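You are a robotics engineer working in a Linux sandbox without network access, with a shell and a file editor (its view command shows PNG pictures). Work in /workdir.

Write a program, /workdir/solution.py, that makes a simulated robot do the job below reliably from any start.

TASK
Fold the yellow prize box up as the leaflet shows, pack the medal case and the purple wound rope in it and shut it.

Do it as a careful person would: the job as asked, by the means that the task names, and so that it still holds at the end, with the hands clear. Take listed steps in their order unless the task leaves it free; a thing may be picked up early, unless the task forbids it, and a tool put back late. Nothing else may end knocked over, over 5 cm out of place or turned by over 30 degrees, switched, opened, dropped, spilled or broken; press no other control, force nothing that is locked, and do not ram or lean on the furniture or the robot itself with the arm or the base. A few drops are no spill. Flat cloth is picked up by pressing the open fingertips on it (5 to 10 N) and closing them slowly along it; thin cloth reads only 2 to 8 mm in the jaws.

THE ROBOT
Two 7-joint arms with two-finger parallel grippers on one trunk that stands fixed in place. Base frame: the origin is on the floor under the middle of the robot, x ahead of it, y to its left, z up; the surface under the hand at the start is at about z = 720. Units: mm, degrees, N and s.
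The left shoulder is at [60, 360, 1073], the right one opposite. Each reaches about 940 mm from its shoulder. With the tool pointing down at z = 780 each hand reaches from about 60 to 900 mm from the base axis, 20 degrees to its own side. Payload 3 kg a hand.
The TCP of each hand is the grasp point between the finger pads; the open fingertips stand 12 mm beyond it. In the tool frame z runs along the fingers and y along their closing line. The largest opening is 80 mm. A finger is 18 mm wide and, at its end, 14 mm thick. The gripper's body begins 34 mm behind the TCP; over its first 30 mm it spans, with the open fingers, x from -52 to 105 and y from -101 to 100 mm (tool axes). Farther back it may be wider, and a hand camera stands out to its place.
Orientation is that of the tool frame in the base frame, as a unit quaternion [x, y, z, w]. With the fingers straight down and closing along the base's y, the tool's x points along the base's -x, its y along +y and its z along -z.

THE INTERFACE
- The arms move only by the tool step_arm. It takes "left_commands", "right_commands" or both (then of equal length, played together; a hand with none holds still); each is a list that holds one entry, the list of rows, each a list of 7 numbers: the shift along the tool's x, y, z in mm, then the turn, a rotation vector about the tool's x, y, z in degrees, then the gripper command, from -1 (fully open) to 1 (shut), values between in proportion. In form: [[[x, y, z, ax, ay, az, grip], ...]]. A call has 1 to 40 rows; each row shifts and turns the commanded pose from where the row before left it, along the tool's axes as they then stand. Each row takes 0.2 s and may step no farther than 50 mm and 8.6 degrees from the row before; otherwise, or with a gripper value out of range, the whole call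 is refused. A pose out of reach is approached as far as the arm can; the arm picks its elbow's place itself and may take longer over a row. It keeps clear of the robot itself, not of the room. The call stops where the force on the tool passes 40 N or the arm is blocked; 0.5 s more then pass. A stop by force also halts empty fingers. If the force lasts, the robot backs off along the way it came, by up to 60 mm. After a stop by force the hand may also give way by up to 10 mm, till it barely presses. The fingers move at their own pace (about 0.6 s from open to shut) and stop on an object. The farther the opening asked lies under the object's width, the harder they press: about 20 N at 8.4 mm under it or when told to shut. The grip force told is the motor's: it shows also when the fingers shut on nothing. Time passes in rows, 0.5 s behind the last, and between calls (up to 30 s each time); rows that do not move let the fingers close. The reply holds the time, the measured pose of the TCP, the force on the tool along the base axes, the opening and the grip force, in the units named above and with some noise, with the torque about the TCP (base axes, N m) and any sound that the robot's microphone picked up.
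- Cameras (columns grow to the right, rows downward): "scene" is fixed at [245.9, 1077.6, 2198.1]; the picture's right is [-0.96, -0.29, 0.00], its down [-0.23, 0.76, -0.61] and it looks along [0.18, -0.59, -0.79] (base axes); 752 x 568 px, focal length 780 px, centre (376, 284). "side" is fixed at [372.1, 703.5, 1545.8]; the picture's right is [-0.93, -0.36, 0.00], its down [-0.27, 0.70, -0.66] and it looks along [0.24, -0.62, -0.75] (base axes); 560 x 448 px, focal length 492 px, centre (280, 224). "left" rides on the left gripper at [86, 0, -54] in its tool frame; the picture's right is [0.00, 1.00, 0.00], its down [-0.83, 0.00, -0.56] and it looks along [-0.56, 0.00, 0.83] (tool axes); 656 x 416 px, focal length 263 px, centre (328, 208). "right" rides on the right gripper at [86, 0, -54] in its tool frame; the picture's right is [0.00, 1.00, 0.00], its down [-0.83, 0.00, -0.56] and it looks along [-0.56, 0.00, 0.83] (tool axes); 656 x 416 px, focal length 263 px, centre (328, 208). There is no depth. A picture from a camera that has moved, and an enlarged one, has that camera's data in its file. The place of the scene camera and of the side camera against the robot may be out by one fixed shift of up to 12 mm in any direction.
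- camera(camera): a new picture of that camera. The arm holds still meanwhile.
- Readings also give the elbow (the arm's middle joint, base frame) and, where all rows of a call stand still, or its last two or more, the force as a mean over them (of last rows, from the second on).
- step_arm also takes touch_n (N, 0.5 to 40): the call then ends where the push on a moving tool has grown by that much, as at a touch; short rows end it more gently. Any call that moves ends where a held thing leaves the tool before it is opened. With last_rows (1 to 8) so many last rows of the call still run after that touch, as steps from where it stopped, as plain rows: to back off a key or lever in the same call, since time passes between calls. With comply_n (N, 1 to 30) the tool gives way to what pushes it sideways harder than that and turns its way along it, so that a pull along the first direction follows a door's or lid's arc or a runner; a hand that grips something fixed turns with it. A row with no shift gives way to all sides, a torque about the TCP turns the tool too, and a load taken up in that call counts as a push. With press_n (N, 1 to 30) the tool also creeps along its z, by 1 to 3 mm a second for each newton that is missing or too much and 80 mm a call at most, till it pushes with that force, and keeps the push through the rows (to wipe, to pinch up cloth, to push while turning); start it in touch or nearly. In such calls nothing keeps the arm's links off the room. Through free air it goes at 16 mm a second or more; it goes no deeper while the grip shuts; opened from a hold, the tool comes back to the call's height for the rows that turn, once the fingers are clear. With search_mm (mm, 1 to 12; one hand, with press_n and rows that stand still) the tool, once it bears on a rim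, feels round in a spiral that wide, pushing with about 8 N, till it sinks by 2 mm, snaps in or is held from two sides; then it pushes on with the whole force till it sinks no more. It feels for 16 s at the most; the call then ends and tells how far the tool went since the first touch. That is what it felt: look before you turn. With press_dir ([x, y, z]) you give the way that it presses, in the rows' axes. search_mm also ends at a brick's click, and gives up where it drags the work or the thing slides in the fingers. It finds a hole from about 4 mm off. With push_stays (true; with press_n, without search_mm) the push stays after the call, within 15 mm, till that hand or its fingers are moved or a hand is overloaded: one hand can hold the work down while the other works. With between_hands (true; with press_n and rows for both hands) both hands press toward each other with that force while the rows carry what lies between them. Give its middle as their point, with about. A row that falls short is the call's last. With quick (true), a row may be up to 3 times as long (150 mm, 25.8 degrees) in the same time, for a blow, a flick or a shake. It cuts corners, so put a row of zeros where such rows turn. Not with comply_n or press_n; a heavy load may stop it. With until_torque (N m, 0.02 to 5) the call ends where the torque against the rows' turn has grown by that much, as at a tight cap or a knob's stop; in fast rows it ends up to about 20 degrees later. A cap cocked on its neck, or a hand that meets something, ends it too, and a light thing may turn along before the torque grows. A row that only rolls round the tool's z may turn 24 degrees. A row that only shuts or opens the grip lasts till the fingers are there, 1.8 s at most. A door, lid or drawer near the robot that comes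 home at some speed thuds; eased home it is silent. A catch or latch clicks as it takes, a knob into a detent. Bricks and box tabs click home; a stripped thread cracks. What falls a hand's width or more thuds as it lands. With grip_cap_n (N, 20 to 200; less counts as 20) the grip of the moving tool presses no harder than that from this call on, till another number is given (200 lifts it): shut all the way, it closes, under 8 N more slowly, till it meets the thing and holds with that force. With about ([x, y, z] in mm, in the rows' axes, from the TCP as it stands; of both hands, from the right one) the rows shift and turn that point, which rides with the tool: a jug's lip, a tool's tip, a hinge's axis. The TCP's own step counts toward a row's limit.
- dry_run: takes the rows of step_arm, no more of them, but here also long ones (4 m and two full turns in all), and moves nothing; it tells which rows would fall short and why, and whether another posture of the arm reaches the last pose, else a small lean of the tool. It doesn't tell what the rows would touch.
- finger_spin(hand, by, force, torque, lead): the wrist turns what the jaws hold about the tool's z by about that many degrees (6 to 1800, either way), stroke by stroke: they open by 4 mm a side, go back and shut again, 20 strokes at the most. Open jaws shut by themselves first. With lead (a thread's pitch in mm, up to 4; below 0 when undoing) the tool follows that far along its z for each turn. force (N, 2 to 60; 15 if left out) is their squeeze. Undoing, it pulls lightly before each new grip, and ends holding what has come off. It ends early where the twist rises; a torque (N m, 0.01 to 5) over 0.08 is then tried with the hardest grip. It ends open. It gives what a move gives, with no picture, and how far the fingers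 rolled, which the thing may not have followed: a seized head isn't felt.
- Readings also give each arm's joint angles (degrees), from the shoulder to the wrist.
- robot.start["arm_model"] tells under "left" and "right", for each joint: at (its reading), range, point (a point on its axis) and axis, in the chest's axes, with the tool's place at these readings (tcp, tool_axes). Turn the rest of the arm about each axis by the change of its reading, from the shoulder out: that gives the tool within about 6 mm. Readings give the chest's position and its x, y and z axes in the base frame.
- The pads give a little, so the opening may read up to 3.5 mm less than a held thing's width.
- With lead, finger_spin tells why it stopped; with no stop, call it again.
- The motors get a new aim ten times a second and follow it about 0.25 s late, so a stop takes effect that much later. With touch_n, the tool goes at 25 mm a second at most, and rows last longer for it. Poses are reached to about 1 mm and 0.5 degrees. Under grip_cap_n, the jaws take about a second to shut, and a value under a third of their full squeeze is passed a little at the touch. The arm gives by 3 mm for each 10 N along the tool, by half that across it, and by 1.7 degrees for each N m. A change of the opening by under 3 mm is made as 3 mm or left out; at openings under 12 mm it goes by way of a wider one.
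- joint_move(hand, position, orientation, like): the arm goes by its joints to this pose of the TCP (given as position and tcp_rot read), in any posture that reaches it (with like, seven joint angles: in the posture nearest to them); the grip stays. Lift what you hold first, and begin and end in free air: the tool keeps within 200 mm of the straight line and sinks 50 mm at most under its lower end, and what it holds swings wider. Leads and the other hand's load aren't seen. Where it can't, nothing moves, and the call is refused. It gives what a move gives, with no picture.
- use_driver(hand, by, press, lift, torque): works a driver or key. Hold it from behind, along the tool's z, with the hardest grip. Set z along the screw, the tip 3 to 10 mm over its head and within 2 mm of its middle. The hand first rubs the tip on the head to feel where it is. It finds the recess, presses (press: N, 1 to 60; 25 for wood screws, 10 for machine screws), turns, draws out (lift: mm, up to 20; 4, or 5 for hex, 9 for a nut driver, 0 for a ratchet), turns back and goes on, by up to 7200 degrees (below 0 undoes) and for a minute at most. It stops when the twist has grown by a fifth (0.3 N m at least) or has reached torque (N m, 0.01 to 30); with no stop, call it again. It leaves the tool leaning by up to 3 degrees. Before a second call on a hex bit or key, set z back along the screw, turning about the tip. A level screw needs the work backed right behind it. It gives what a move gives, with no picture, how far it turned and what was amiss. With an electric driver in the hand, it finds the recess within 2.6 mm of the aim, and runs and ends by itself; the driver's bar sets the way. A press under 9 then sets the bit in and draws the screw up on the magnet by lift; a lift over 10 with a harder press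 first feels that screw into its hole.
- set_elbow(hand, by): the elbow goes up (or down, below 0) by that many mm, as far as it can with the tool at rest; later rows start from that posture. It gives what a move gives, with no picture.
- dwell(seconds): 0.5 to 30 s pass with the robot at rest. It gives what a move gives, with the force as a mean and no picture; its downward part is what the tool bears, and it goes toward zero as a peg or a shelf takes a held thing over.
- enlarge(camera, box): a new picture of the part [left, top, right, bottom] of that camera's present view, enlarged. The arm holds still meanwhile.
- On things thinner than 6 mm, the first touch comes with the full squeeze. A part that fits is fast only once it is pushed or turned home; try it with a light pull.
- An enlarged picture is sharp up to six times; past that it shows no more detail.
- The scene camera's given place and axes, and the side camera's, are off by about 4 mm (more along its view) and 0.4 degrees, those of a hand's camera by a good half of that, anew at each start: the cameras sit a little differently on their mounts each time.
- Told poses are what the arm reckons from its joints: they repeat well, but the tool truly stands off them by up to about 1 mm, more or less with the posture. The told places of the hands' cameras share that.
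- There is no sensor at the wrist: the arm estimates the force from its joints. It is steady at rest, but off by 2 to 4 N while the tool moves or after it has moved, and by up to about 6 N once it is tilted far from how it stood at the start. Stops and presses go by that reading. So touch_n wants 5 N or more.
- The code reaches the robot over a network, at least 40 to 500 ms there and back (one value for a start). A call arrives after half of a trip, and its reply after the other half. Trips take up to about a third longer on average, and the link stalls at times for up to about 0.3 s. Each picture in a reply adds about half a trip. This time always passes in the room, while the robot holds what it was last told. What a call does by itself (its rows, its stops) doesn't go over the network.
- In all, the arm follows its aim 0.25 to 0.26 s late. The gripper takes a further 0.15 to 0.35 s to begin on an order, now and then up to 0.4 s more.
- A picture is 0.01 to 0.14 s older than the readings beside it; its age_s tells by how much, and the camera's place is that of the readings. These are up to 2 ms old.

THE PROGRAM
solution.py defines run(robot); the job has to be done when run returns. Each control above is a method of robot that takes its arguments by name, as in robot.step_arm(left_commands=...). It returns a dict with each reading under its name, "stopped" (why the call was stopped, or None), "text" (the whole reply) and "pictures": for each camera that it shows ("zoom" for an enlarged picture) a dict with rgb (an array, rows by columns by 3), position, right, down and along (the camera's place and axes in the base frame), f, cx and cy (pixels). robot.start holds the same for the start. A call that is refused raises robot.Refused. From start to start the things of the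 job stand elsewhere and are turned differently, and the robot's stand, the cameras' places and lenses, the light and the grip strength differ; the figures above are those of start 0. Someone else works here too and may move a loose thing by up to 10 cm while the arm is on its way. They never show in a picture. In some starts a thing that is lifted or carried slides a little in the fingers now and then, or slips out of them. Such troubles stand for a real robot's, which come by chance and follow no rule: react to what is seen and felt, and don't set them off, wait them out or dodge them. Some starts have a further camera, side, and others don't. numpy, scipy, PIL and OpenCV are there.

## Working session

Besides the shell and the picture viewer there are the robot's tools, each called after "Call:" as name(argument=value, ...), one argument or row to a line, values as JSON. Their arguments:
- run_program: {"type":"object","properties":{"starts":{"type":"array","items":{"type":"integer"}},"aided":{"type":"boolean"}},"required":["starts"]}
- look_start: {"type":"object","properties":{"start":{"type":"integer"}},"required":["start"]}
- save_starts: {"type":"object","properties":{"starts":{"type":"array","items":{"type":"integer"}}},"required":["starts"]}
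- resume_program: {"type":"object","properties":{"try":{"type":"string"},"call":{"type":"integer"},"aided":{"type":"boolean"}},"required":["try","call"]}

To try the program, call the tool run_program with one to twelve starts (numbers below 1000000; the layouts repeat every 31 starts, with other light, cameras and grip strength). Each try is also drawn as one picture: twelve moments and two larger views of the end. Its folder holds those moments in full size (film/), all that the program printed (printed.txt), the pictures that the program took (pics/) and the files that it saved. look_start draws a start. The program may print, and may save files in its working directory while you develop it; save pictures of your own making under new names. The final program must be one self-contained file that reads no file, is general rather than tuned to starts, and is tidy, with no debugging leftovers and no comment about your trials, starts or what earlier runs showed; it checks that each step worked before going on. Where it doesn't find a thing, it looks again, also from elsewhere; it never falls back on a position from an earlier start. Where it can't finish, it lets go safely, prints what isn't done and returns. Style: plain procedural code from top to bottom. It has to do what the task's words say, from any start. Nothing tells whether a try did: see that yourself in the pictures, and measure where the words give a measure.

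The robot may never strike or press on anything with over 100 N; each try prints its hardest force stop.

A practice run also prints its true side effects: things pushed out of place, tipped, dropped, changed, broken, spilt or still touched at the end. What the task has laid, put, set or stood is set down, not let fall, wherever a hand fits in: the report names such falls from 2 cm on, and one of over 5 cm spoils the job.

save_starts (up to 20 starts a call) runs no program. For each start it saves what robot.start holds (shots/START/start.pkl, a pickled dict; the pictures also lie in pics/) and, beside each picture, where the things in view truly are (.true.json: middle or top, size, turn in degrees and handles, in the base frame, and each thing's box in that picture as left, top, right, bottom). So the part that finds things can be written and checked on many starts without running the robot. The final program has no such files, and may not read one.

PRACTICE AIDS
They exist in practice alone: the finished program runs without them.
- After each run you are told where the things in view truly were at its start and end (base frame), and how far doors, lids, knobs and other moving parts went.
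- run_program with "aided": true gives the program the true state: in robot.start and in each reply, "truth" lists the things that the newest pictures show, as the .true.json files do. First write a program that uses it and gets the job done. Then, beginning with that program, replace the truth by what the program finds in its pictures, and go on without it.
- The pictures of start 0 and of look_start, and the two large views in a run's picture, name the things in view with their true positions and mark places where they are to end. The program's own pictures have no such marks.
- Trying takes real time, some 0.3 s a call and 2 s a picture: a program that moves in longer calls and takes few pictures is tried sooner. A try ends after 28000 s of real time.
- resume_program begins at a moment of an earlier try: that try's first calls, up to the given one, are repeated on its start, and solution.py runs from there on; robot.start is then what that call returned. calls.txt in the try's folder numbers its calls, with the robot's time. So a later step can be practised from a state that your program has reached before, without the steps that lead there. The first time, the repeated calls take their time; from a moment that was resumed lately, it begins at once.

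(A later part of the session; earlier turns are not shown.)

View /workdir/pics/m0.png

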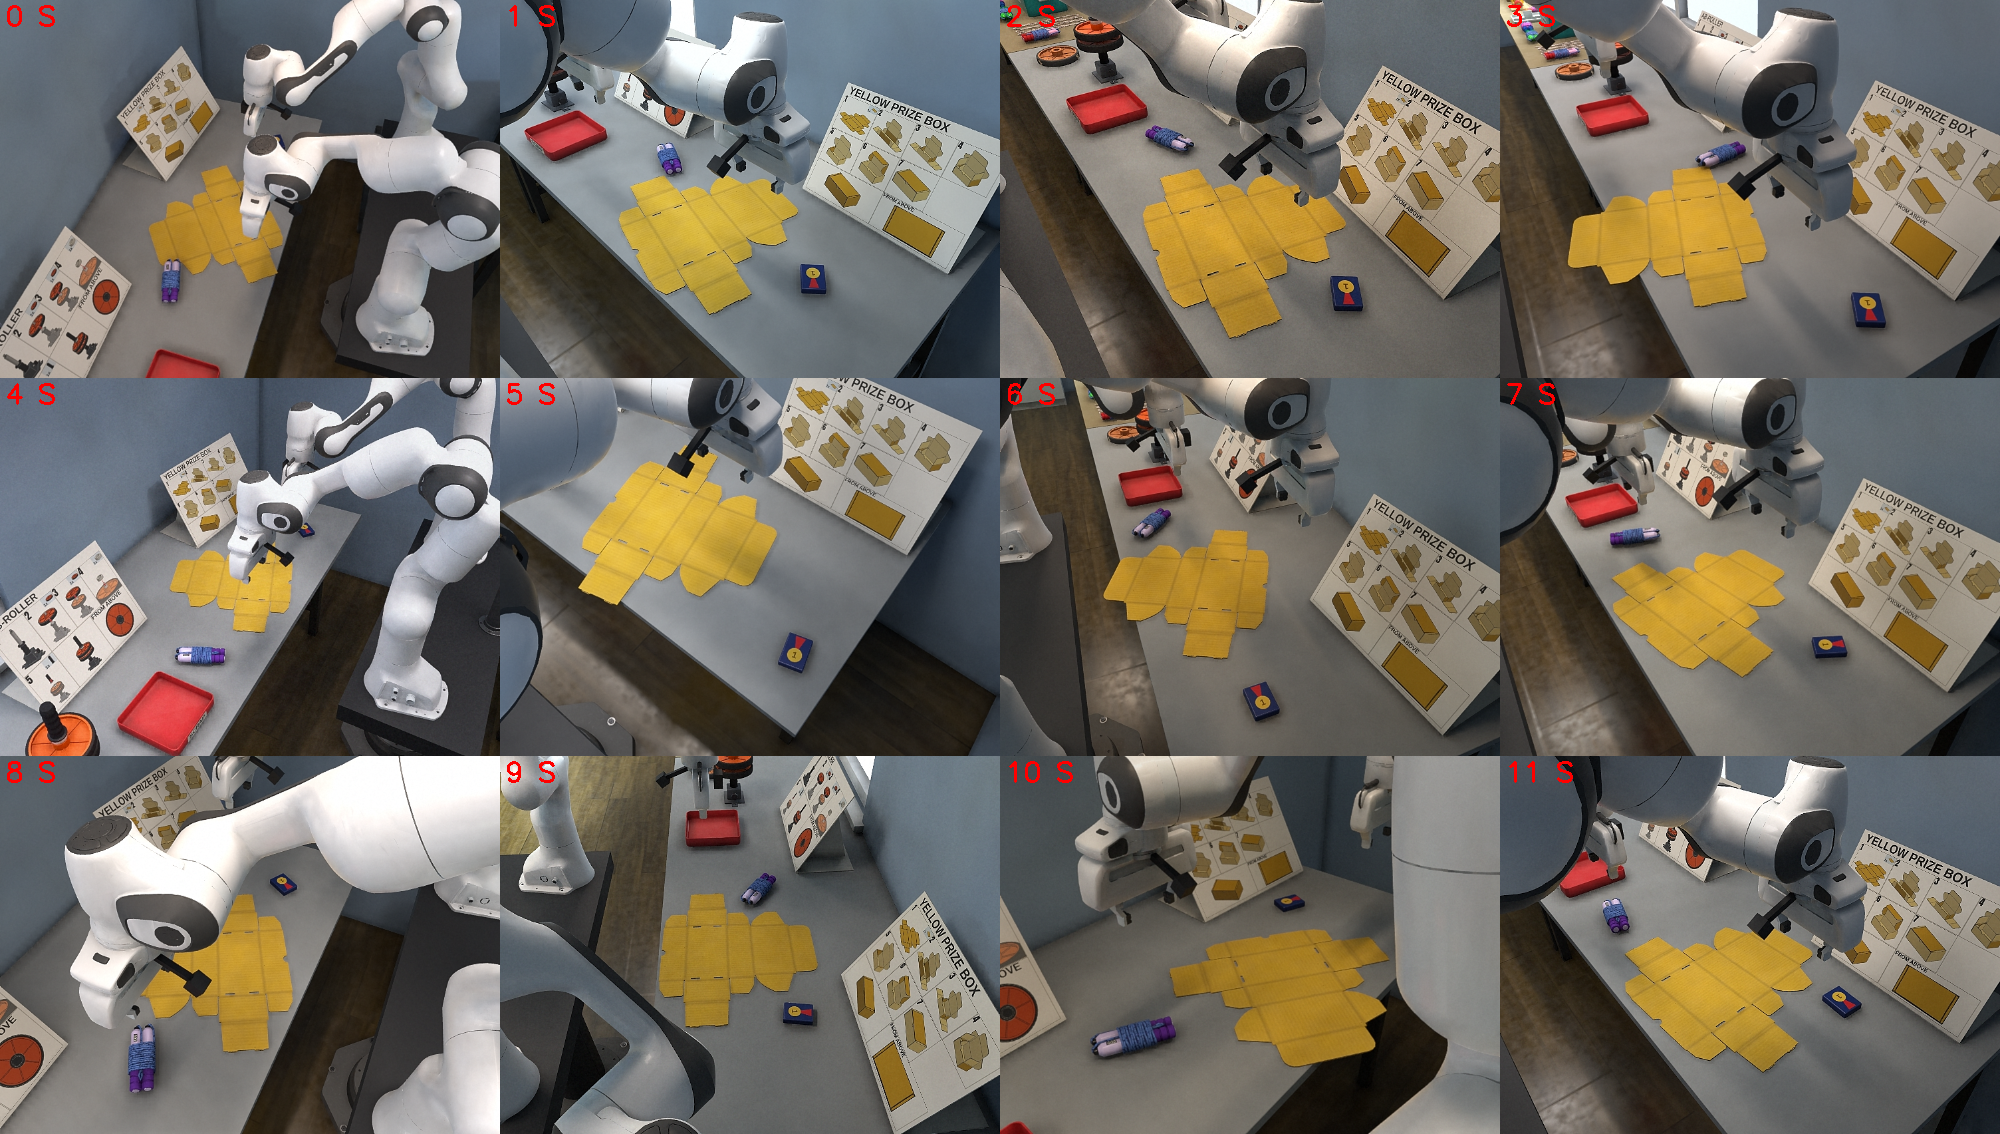

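View /workdir/pics/m1.png

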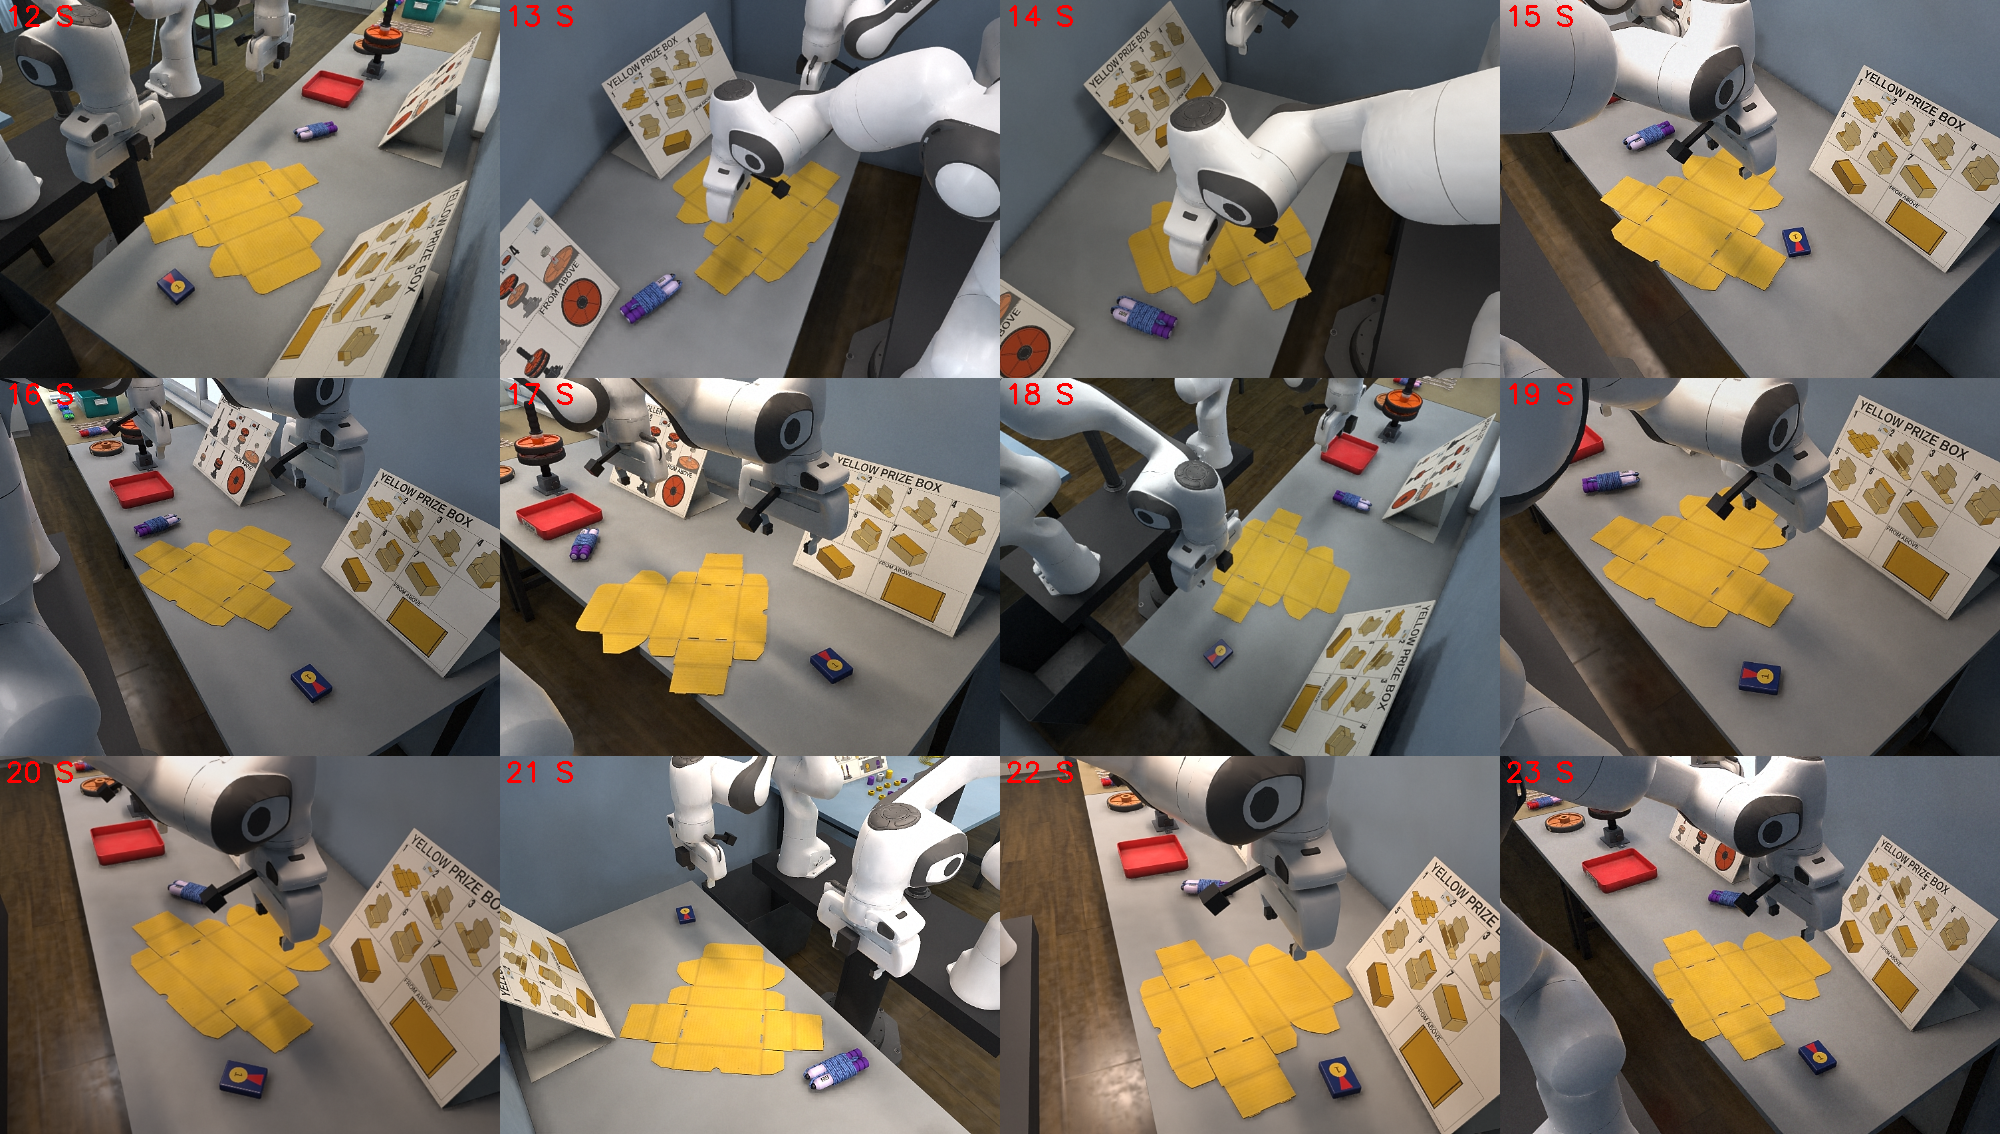

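```bash
cd /workdir; cat > solution.py <<'E'
import numpy as np
def run(robot):
    r=robot.enlarge(camera='scene',box=[450,110,752,420])
    print(r['text'])
    for b in ([490,120,620,250],[570,140,700,270],[640,160,752,290],[460,200,590,330],[540,220,670,350],[560,280,700,410]):
        r=robot.enlarge(camera='scene',box=b)
    r=robot.enlarge(camera='scene',box=[160,240,460,490])
    print({k:(v if k!='rgb' else v.shape) for k,v in r['pictures']['zoom'].items()})
    print([m for m in dir(robot) if not m.startswith('_')])
E
```

```text
(no output)
```

Call:
run_program(
  starts=[1],
  aided=true,
)

```text
start 1: the program ran to its end; ended at 3 s after 8 calls; force stops 0; side effects: none; picture: runs/003_start1/film.png
truly, at the start (base frame, mm): yellow prize box middle [549.0, -35.0, 721.0], turned -104.0 degrees; medal case middle [654.0, -351.0, 728.0], turned 132.0 degrees; yellow prize box inside top [553.0, -36.0, 723.0], turned -104.0 degrees; purple wound rope middle [711.0, 236.0, 736.0], turned -24.0 degrees; yellow prize box right back ear middle [603.0, -177.0, 721.0], turned to 0.0 degrees (shut 90.0, open 0.0); yellow prize box right inner wall middle [497.0, -238.0, 721.0], turned to 0.0 degrees (shut 90.0, open 0.0); yellow prize box right wall top middle [506.0, -203.0, 721.0], turned to 0.0 degrees (shut 90.0, open 0.0); yellow prize box right outer wall middle [515.0, -168.0, 721.0], turned to -0.0 degrees (shut 90.0, open 0.0); yellow prize box right lid wing middle [691.0, -192.0, 721.0], turned to 0.0 degrees (shut 90.0, open 0.0); yellow prize box left front ear middle [495.0, 108.0, 721.0], turned to -0.0 degrees (shut 90.0, open 0.0); yellow prize box left inner wall middle [601.0, 169.0, 721.0], turned to 0.0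 degrees (shut 90.0, open 0.0); yellow prize box left wall top middle [592.0, 134.0, 721.0], turned to 0.0 degrees (shut 90.0, open 0.0); yellow prize box right front ear middle [433.0, -134.0, 721.0], turned to -0.0 degrees (shut 90.0, open 0.0); yellow prize box back wall middle [635.0, -57.0, 721.0], turned to -0.0 degrees (shut 90.0, open 0.0); yellow prize box left outer wall middle [583.0, 98.0, 721.0], turned to -0.0 degrees (shut 90.0, open 0.0); yellow prize box lid middle [720.0, -78.0, 721.0], turned to -0.0 degrees (shut 90.0, open 0.0)
truly, at the end (base frame, mm): yellow prize box middle [549.0, -35.0, 721.0], turned -104.0 degrees; medal case middle [654.0, -351.0, 728.0], turned 132.0 degrees; yellow prize box inside top [553.0, -36.0, 723.0], turned -104.0 degrees; purple wound rope middle [711.0, 236.0, 736.0], turned -24.0 degrees; yellow prize box right back ear middle [603.0, -177.0, 721.0], turned to 0.0 degrees (shut 90.0, open 0.0); yellow prize box right inner wall middle [497.0, -238.0, 721.0], turned to 0.0 degrees (shut 90.0, open 0.0); yellow prize box right wall top middle [506.0, -203.0, 721.0], turned to 0.0 degrees (shut 90.0, open 0.0); yellow prize box right outer wall middle [515.0, -168.0, 721.0], turned to -0.0 degrees (shut 90.0, open 0.0); yellow prize box right lid wing middle [691.0, -192.0, 721.0], turned to 0.0 degrees (shut 90.0, open 0.0); yellow prize box left front ear middle [495.0, 108.0, 721.0], turned to -0.0 degrees (shut 90.0, open 0.0); yellow prize box left inner wall middle [601.0, 169.0, 721.0], turned to 0.0 degrees (shut 90.0, open 0.0); yellow prize box left wall top middle [592.0, 134.0, 721.0], turned to 0.0 degrees (shut 90.0, open 0.0); yellow prize box right front ear middle [433.0, -134.0, 721.0], turned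 to -0.0 degrees (shut 90.0, open 0.0); yellow prize box back wall middle [635.0, -57.0, 721.0], turned to -0.0 degrees (shut 90.0, open 0.0); yellow prize box left outer wall middle [583.0, 98.0, 721.0], turned to -0.0 degrees (shut 90.0, open 0.0); yellow prize box lid middle [720.0, -78.0, 721.0], turned to -0.0 degrees (shut 90.0, open 0.0)
truly, parts that move: yellow prize box right back ear turns from 90 (shut) to 0 (open) degrees: 0 at the start, 0 to 0 on the way, 0 at the end; yellow prize box right inner wall turns from 90 (shut) to 0 (open) degrees: 0 at the start, 0 to 0 on the way, 0 at the end; yellow prize box right wall top turns from 90 (shut) to 0 (open) degrees: 0 at the start, 0 to 0 on the way, 0 at the end; yellow prize box right outer wall turns from 90 (shut) to 0 (open) degrees: -0 at the start, -0 to -0 on the way, -0 at the end; yellow prize box right lid wing turns from 90 (shut) to 0 (open) degrees: 0 at the start, 0 to 0 on the way, 0 at the end; yellow prize box left front ear turns from 90 (shut) to 0 (open) degrees: -0 at the start, -0 to -0 on the way, -0 at the end; yellow prize box left inner wall turns from 90 (shut) to 0 (open) degrees: 0 at the start, 0 to 0 on the way, 0 at the end; yellow prize box left wall top turns from 90 (shut) to 0 (open) degrees: 0 at the start, 0 to 0 on the way, 0 at the end
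1.83 times; it has an f, cx and cy of its own
{'position': array([ 123.2, -683.2, 1463.8]), 'right': array([ 0.7052, -0.709 ,  0.    ]), 'down': array([-0.4444, -0.442 , -0.7792]), 'along': array([ 0.5525,  0.5495, -0.6268]), 'f': 1499.2, 'cx': 526.0, 'cy': 100.0, 'age_s': 0.094, 'rgb': (568, 752, 3)}
['Refused', 'start']
```

```bash
cd /workdir; ls -R runs/003_start1; cat runs/003_start1/printed.txt; cat runs/003_start1/calls.txt
```

```text
runs/003_start1:
calls.txt
film
film.png
pics
printed.txt
solution.py

runs/003_start1/film:
00_0s.png
01_0s.png
02_0s.png
03_0s.png
04_0s.png
05_0s.png
06_3s.png
07_3s.png
08_3s.png
09_3s.png
10_3s.png
11_3s.png

runs/003_start1/pics:
000_left.json
000_left.png
000_right.json
000_right.png
000_scene.json
000_scene.png
000_side.json
000_side.png
001_zoom.json
001_zoom.png
002_zoom.json
002_zoom.png
003_zoom.json
003_zoom.png
004_zoom.json
004_zoom.png
005_zoom.json
005_zoom.png
006_zoom.json
006_zoom.png
007_zoom.json
007_zoom.png
008_zoom.json
008_zoom.png
1.83 times; it has an f, cx and cy of its own
{'position': array([ 123.2, -683.2, 1463.8]), 'right': array([ 0.7052, -0.709 ,  0.    ]), 'down': array([-0.4444, -0.442 , -0.7792]), 'along': array([ 0.5525,  0.5495, -0.6268]), 'f': 1499.2, 'cx': 526.0, 'cy': 100.0, 'age_s': 0.094, 'rgb': (568, 752, 3)}
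['Refused', 'start']
1 0.2 s enlarge
2 0.6 s enlarge
3 1.0 s enlarge
4 1.4 s enlarge
5 1.8 s enlarge
6 2.2 s enlarge
7 2.5 s enlarge
8 3.0 s enlarge
```

View /workdir/runs/003_start1/film.png

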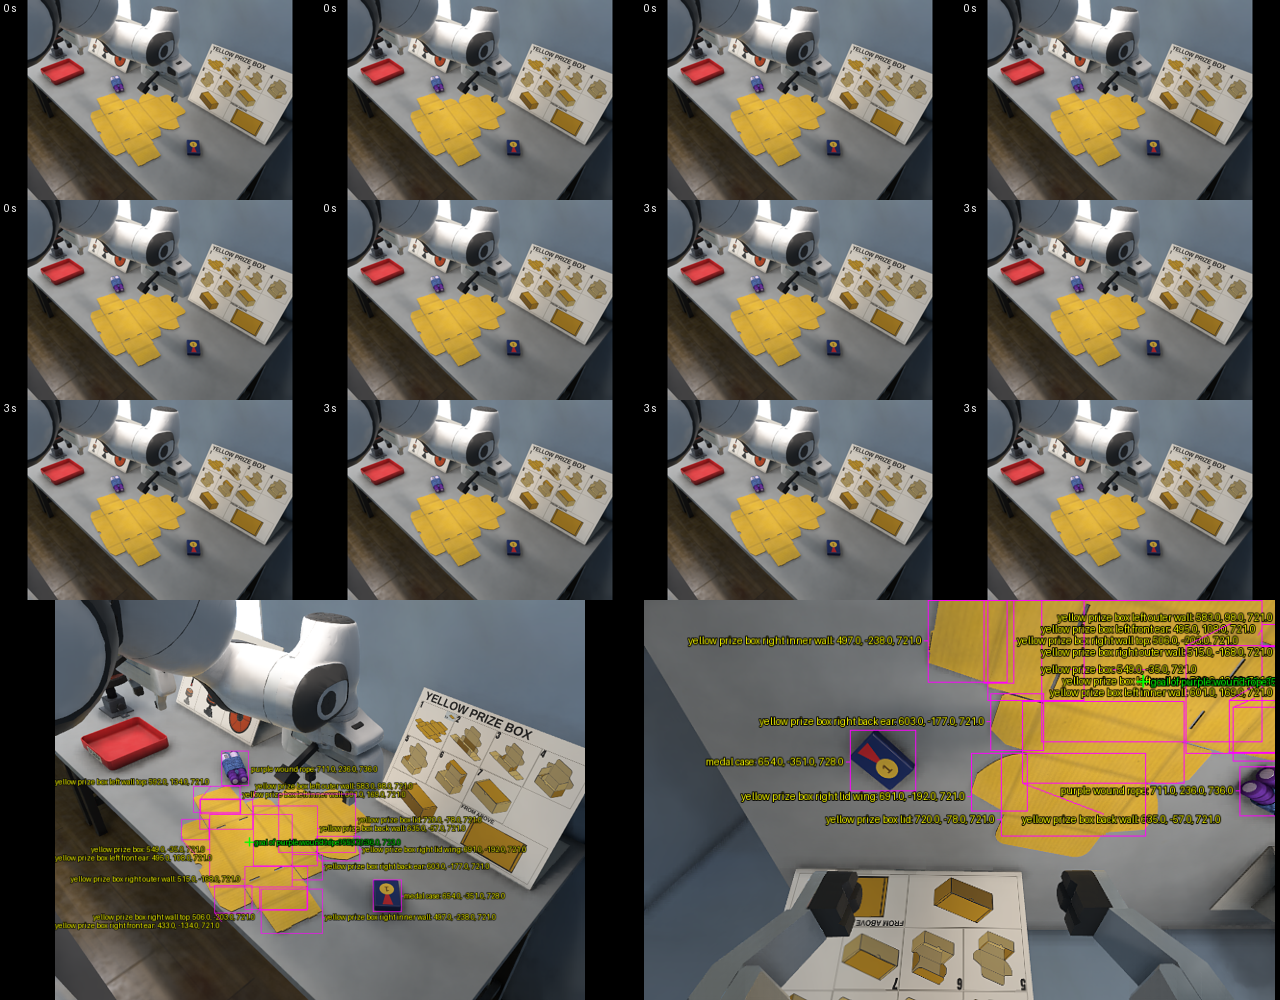

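View /workdir/runs/003_start1/pics/001_zoom.png

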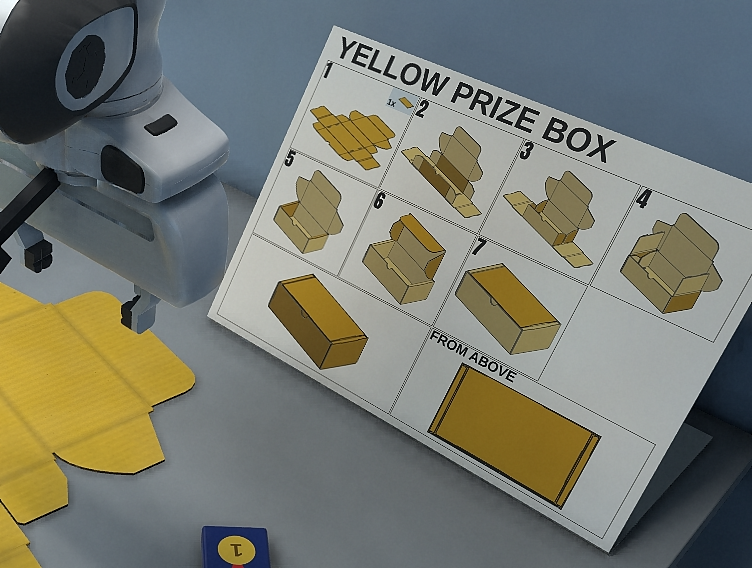

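```bash
cd /workdir; python3 -c "
from PIL import Image
import numpy as np
ims=[Image.open(f'runs/003_start1/pics/00{i}_zoom.png').convert('RGB') for i in range(2,8)]
print([i.size for i in ims])
W=Image.new('RGB',(752*3,568*2))
for k,i in enumerate(ims): W.paste(i,(752*(k%3),568*(k//3)))
W.save('pics/leaf.png')"
```

```text
[(752, 568), (752, 568), (752, 568), (752, 568), (752, 568), (752, 568)]
```

View /workdir/pics/leaf.png

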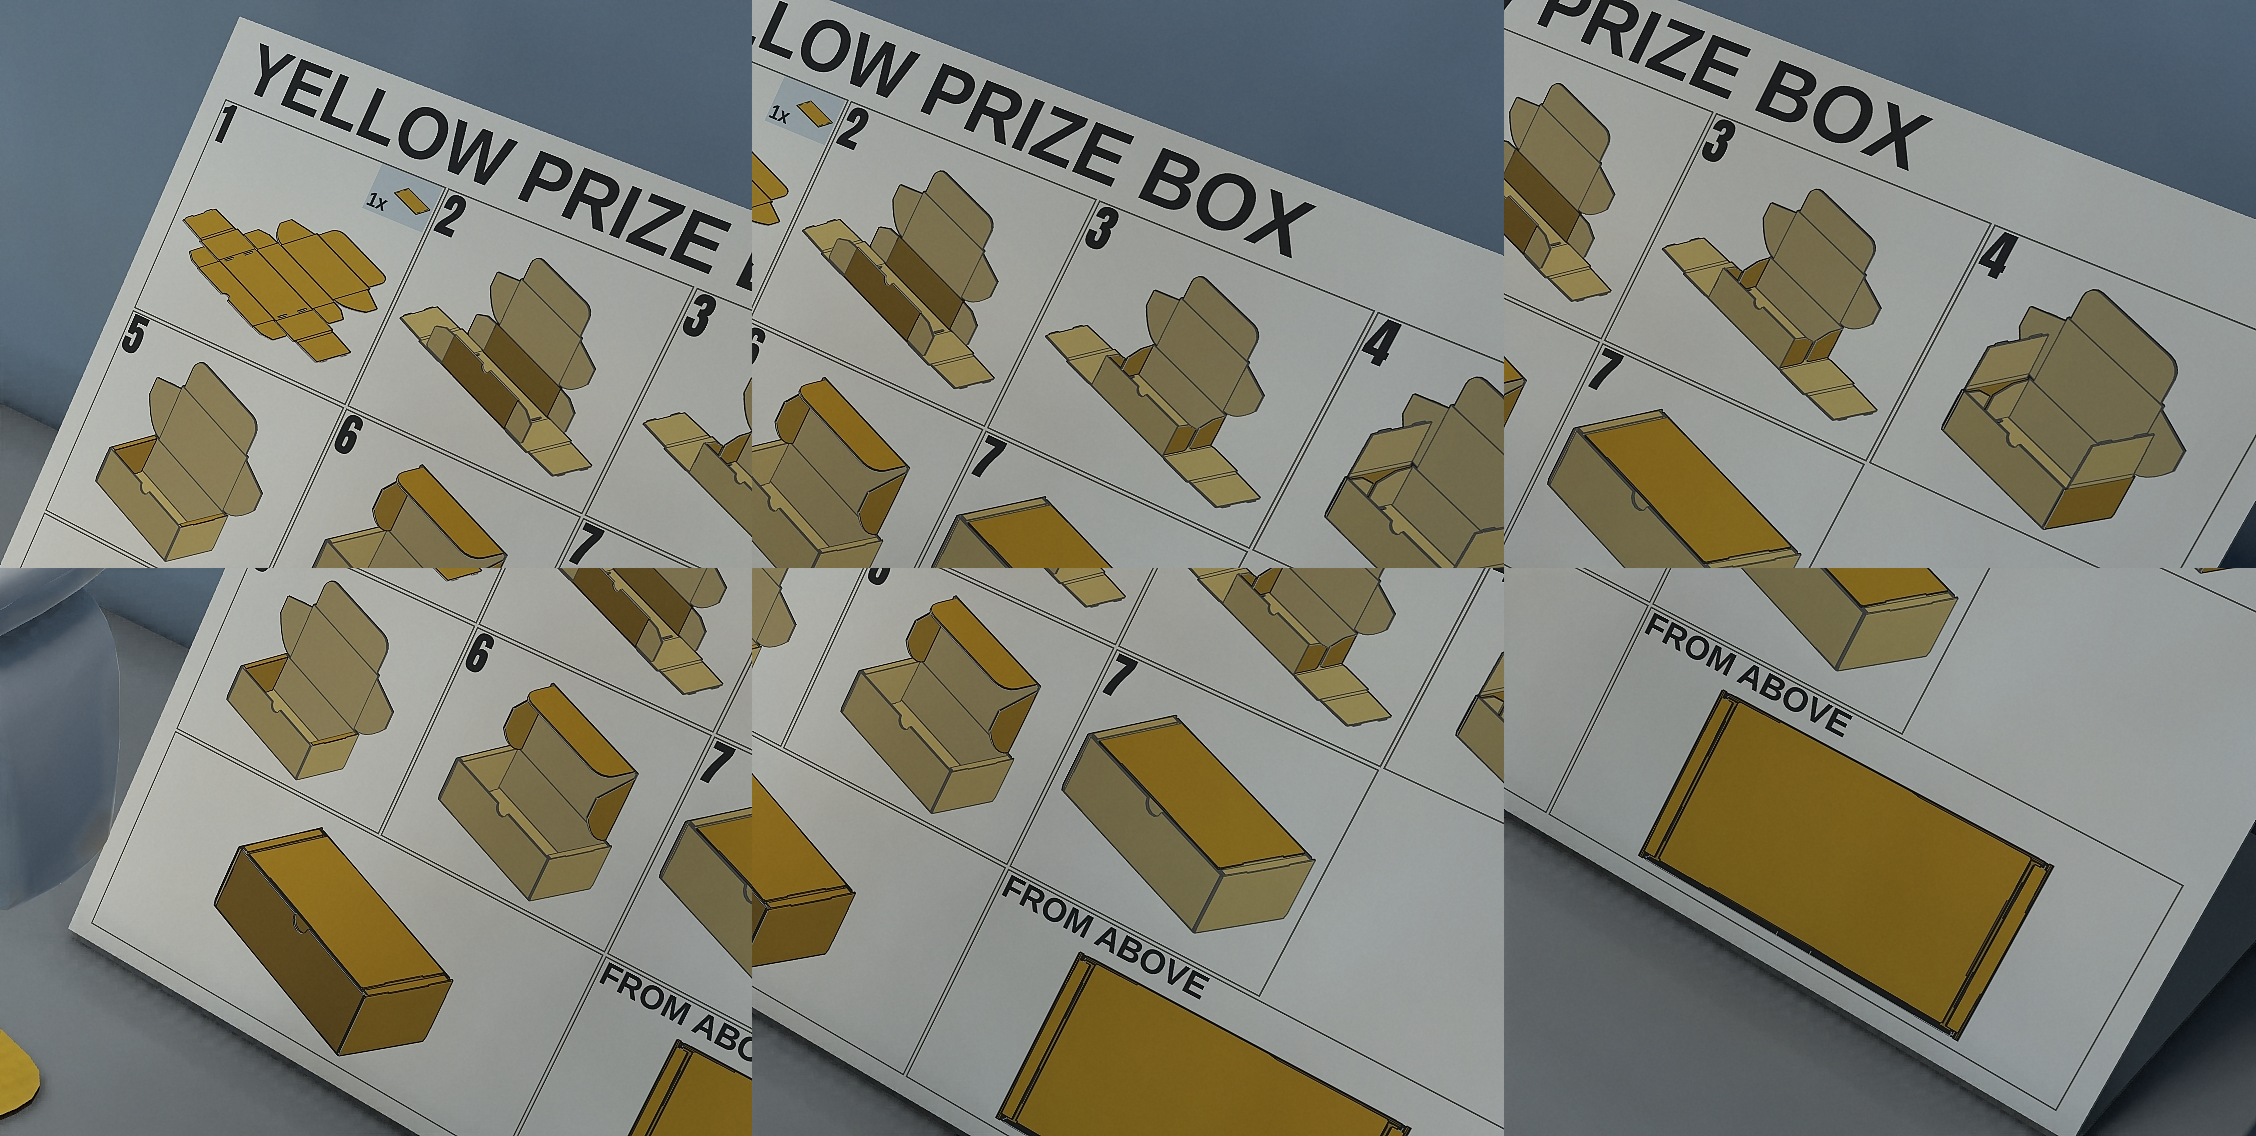

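View /workdir/runs/003_start1/pics/008_zoom.png

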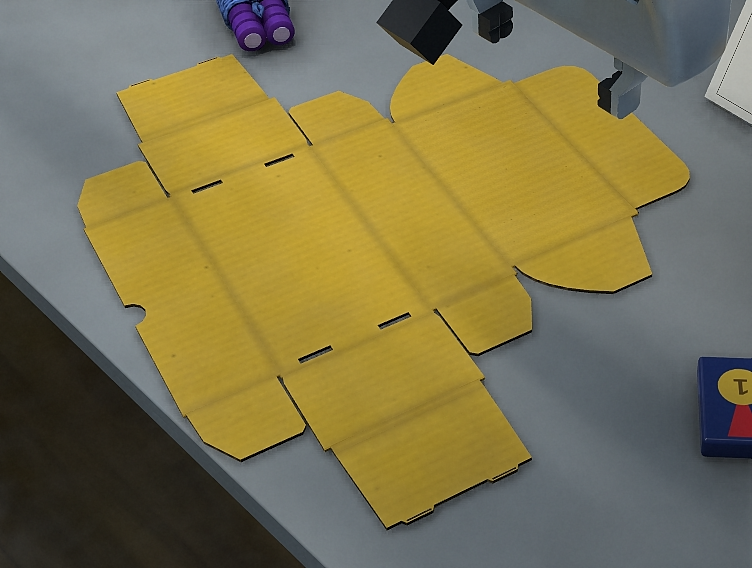

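```bash
cd /workdir; cat > geo.py <<'E'
import json,glob,numpy as np,collections
acc=collections.defaultdict(list)
for s in range(31):
    th={}
    for f in glob.glob(f'shots/{s}/pics/*.true.json'):
        for t in json.load(open(f))['things']:
            th[t['name']]=t
    b=th['yellow prize box'];c=np.array(b['centre']);a=np.radians(b['yaw'])
    R=np.array([[np.cos(a),-np.sin(a),0],[np.sin(a),np.cos(a),0],[0,0,1]])
    for n,t in th.items():
        if 'moves' in t:
            acc[n].append(np.r_[R.T@(np.array(t['centre'])-c),R.T@(np.array(t['pivot'])-c),R.T@np.array(t['axis']),R.T@(np.array(t.get('handles',[c])[0])-c),t['shut_open']])
np.set_printoptions(precision=1,suppress=True,linewidth=200)
for n in sorted(acc): print(n[17:].ljust(18),len(acc[n]),np.mean(acc[n],0))
E
python3 geo.py
cat > rect.py <<'E'
import json,numpy as np,cv2
from PIL import Image
def rect(png,c,yaw,z,x0=-270,x1=270,y0=-150,y1=330,s=3):
    j=json.load(open(png[:-3]+'json'));im=np.array(Image.open(png).convert('RGB'))
    X,Y=np.meshgrid(np.arange(x0,x1,1/s),np.arange(y1,y0,-1/s))
    a=np.radians(yaw)
    P=np.stack([c[0]+X*np.cos(a)-Y*np.sin(a),c[1]+X*np.sin(a)+Y*np.cos(a),0*X+z],-1)-j['position']
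    d=P@np.array(j['along'])
    u=j['cx']+j['f']*(P@np.array(j['right']))/d;v=j['cy']+j['f']*(P@np.array(j['down']))/d
    return cv2.remap(im,u.astype('f4')-.5,v.astype('f4')-.5,cv2.INTER_CUBIC)
if __name__=='__main__':
    o=rect('runs/003_start1/pics/008_zoom.png',(549,-35),-104,723)
    Image.fromarray(o).save('pics/rect.png')
E
python3 rect.py
```

```text
back wall          21 [-0.1 89.3  0.  -0.2 55.6  0.   1.  -0.   0.   0.   0.   0.  90.   0. ]
front wall         21 [  0.1 -88.7   0.   -0.1 -55.4   0.   -1.   -0.    0.    0.    0.    0.   90.    0. ]
left back ear      24 [-124.6   87.6    0.  -100.1   89.9    0.    -0.     1.     0.  -143.5   83.8    0.    90.     0. ]
left front ear     24 [-124.7  -87.5    0.   -99.9  -89.7    0.    -0.     1.     0.  -143.5  -83.7    0.    90.     0. ]
left inner wall    25 [-210.2    0.2    0.  -177.2    0.1    0.    -0.     1.     0.  -235.5    0.1    0.    90.     0. ]
left lid wing      16 [-116.8  176.5    0.   -91.9  174.9    0.    -0.     1.     0.  -142.1  187.2    0.    90.     0. ]
left outer wall    27 [-137.1    0.1    0.  -103.4    0.1    0.    -0.     1.     0.     0.     0.     0.    90.     0. ]
left wall top      27 [-173.9    0.     0.  -170.5    0.     0.    -0.     1.     0.     0.     0.     0.    90.     0. ]
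lid                16 [ -0.2 176.5   0.   -0.1 122.5   0.    1.    0.    0.    0.    0.    0.   90.    0. ]
right back ear     26 [124.5  87.7   0.   99.9  89.7   0.   -0.   -1.    0.  143.3  83.9   0.   90.    0. ]
right front ear    23 [124.5 -87.6   0.   99.8 -89.7   0.   -0.   -1.    0.  143.3 -83.7   0.   90.    0. ]
right inner wall   29 [210.   -0.1   0.  177.   -0.1   0.   -0.   -1.    0.  235.3   0.    0.   90.    0. ]
right lid wing     19 [116.7 176.4   0.   92.  174.7   0.   -0.   -1.    0.  142.1 187.1   0.   90.    0. ]
right outer wall   29 [136.9   0.1   0.  103.2   0.1   0.   -0.   -1.    0.    0.    0.    0.   90.    0. ]
right wall top     29 [173.7   0.    0.  170.2   0.1   0.   -0.   -1.    0.    0.    0.    0.   90.    0. ]
tuck flap          8 [  0.2 260.2   0.    0.1 230.2   0.    1.   -0.    0.    0.3 282.1   0.   90.    0. ]
```

View /workdir/pics/rect.png

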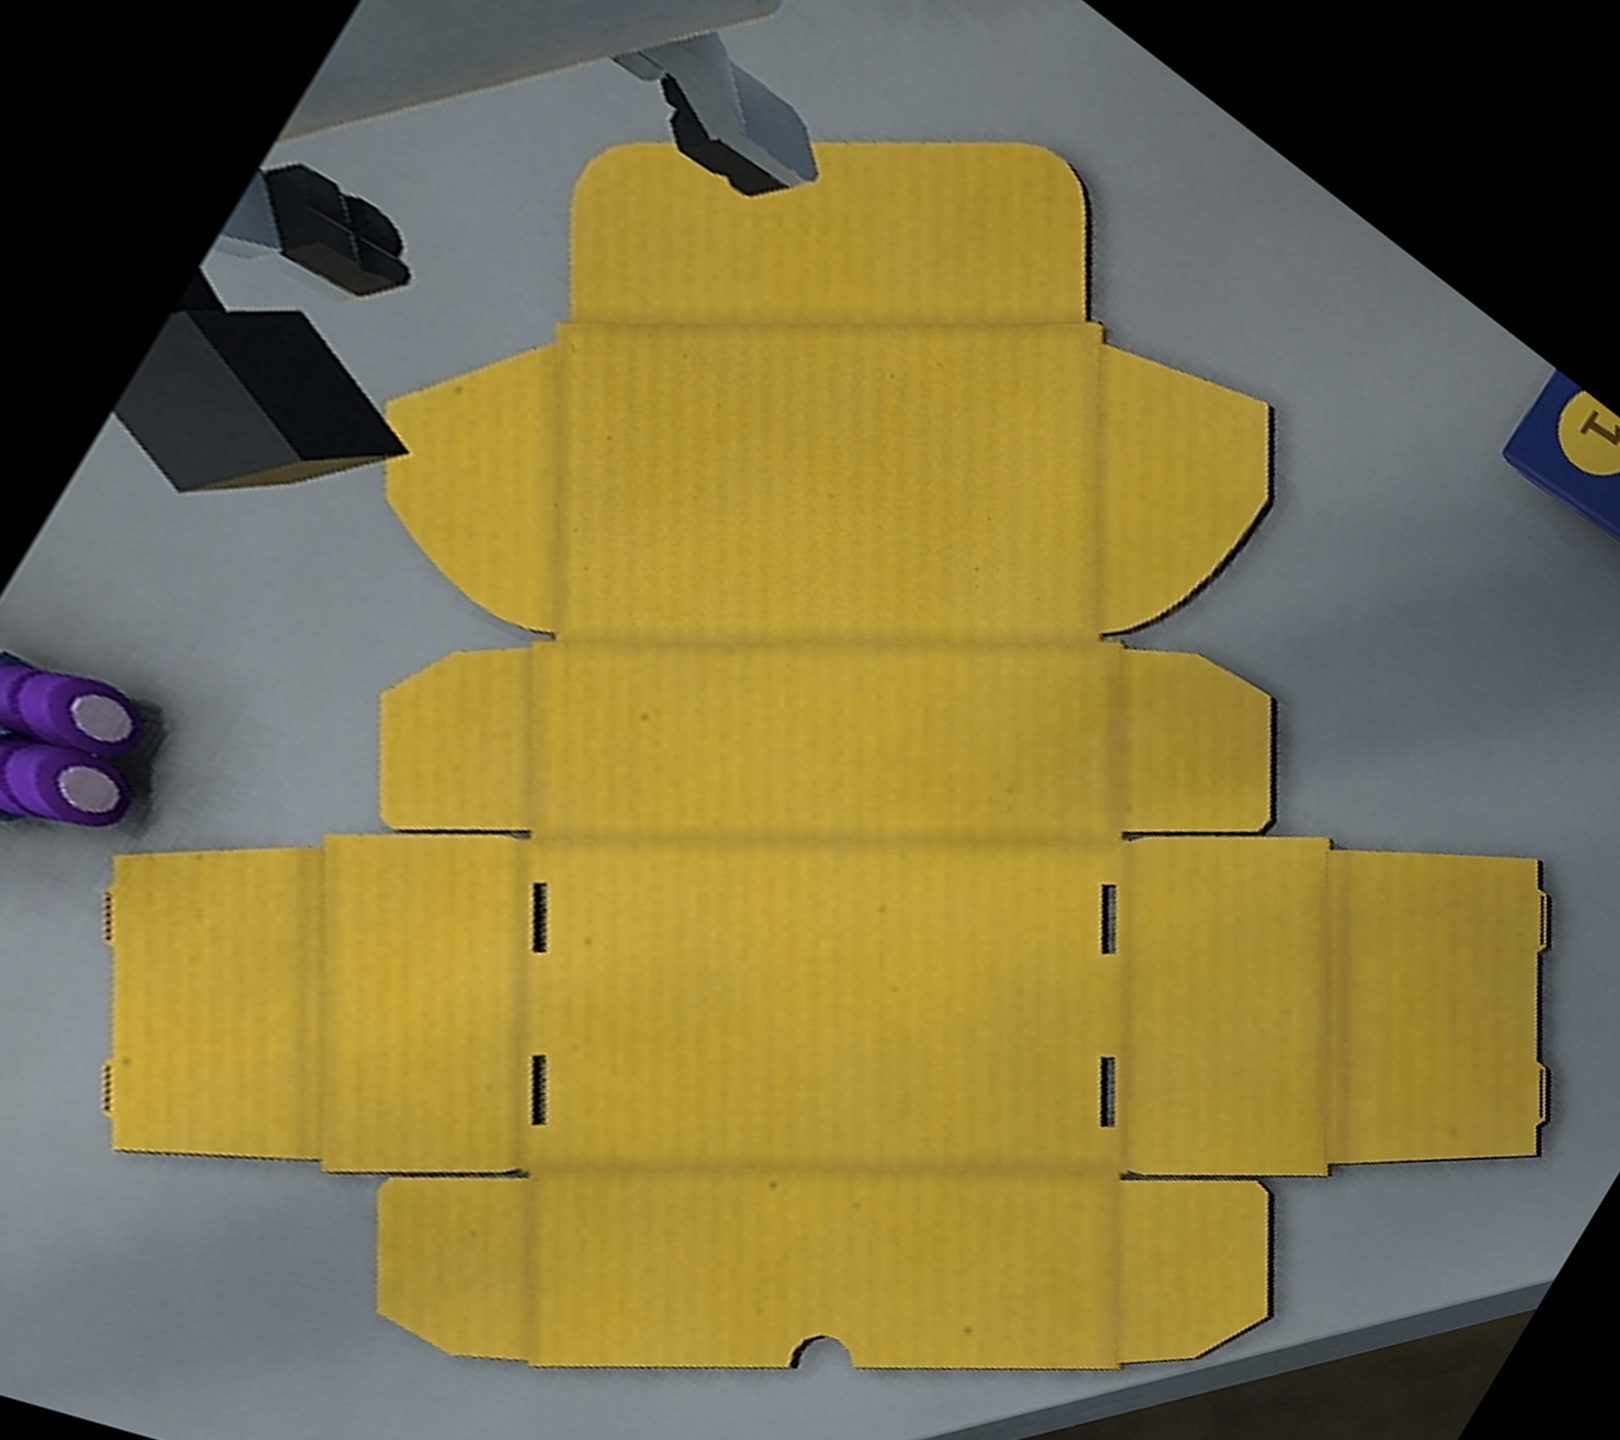

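```bash
mkdir -p /workdir/dev; cd /workdir; cat > dev/lib0.py <<'E'
import numpy as np, time
from scipy.spatial.transform import Rotation as Rot, Slerp
np.set_printoptions(precision=1,suppress=True,linewidth=200)
HANDS=('left','right')
S={}
def init(robot):
    S['robot']=robot; S['r']=robot.start; S['truth']={}
    for h in HANDS:
        sync(h); S[h+'g']=robot.start[h+'_gripper_width']
        if S[h+'g']<1.5: S[h+'g']=0
        if S[h+'g']>79: S[h+'g']=80
    note(robot.start)
def note(r):
    t=r.get('truth')
    if t:
        if isinstance(t,dict): t=t.get('things',t)
        for x in t: S['truth'][x['name'].replace('yellow prize box ','')]=x
def sync(h):
    S[h]=meas(h)
def meas(h):
    r=S['r']; return np.array(r[h+'_position'],float),Rot.from_quat(r[h+'_tcp_rot']).as_matrix()
def rz(a): return Rot.from_euler('z',a,degrees=True).as_matrix()
def rx(a): return Rot.from_euler('x',a,degrees=True).as_matrix()
def ry(a): return Rot.from_euler('y',a,degrees=True).as_matrix()
DOWN=np.diag([-1.,1,-1])
def ang(A,B): return np.degrees(Rot.from_matrix(A.T@B).magnitude())
def go(left=None,right=None,v=120,w=35,hold=0,quiet=False,**kw):
    """each: list of (p,R,opening) waypoints, same length for both hands"""
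    way={h:x for h,x in (('left',left),('right',right)) if x is not None}
    way={h:(x if isinstance(x,list) else [x]) for h,x in way.items()}
    n=max(len(x) for x in way.values())
    cur={h:(S[h][0],S[h][1],S[h+'g']) for h in way}
    seq={h:[] for h in way}
    for i in range(n):
        nx={}
        for h,x in way.items():
            t=x[min(i,len(x)-1)]
            nx[h]=tuple(cur[h][k] if (k>=len(t) or t[k] is None) else t[k] for k in range(3))
        m=max(max(np.linalg.norm(nx[h][0]-cur[h][0])/(v*.2),ang(cur[h][1],nx[h][1])/(w*.2)) for h in way)
        m=max(1,int(np.ceil(m-1e-6)))
        for h in way:
            rv=Rot.from_matrix(cur[h][1].T@nx[h][1]).as_rotvec()
            for k in range(1,m+1):
                seq[h].append((cur[h][0]+(nx[h][0]-cur[h][0])*k/m,cur[h][1]@Rot.from_rotvec(rv*k/m).as_matrix(),nx[h][2]))
        cur=nx
    for h in way: seq[h]+= [seq[h][-1]]*hold
    N=len(next(iter(seq.values())))
    for a in range(0,N,40):
        args={}
        for h in way:
            p,R=S[h]; rows=[]
            for q,Q,g in seq[h][a:a+40]:
                rows.append([*map(float,R.T@(q-p)),*map(float,Rot.from_matrix(R.T@Q).as_rotvec(degrees=True)),float(np.clip(1-g/40,-1,1))])
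                p,R=q,Q
            S[h]=(p,R);S[h+'g']=g
            args[h+'_commands']=[rows]
        r=S['robot'].step_arm(**args,**kw); S['r']=r; note(r)
        if not quiet: show(way)
        if r['stopped'] or kw.get('press_n'):
            for h in way: sync(h)
            if r['stopped']: break
    return r
def show(hs=HANDS):
    r=S['r']; s=f"t={r['time_s']:.1f} "
    for h in hs:
        p,R=meas(h)
        s+=f"{h[0].upper()} p={p} e={p-S[h][0]} a={ang(R,S[h][1]):.1f} F={np.array(r[h+'_force'])} w={r[h+'_gripper_width']} | "
    print(s,r['stopped'] or '')
def look(c='scene'):
    r=S['robot'].camera(camera=c); note(r); return r
def boxframe():
    b=S['truth']['yellow prize box']
    c=np.array(b['centre'],float); c[2]=720
    return c,rz(b['yaw'])
def angles(c='scene'):
    S['truth']={k:v for k,v in S['truth'].items() if 'now' not in v}
    r=look(c)
    b=S['truth']['yellow prize box']
    print('  box',b['centre'],b['yaw'],b['tilt'],{k:v['now'] for k,v in sorted(S['truth'].items()) if 'now' in v and abs(v['now'])>0.5})
E
cat > mk.sh <<'E'
#!/bin/bash
cat "$@" > /workdir/solution.py
E
chmod +x mk.sh
cat > dev/e1.py <<'E'
def run(robot):
    init(robot)
    print(type(robot.start['truth']),len(robot.start['truth']))
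    c,B=boxframe()
    W=lambda x,y,z:c+B@np.array([x,y,z],float)
    Rb=B@rz(90)@DOWN   # fingers close along box X
    t=time.time()
    r=go(left=(W(-70,0,60),Rb@rz(90),0),right=(W(260,0,60),Rb@rz(-90),0))
    print(r['text']); print(r.keys(),r['pictures'].keys(),time.time()-t)
    r=go(left=(W(-70,0,0),),touch_n=5)
    print(r['text'])
    r=go(right=(W(260,0,0),),touch_n=5)
    print(r['text'])
    r=go(left=(None,),press_n=10,push_stays=True,hold=6)
    print(r['text'])
    angles()
    look('right');look('left');look('side')
E
./mk.sh dev/lib0.py dev/e1.py
```

```text
(no output)
```

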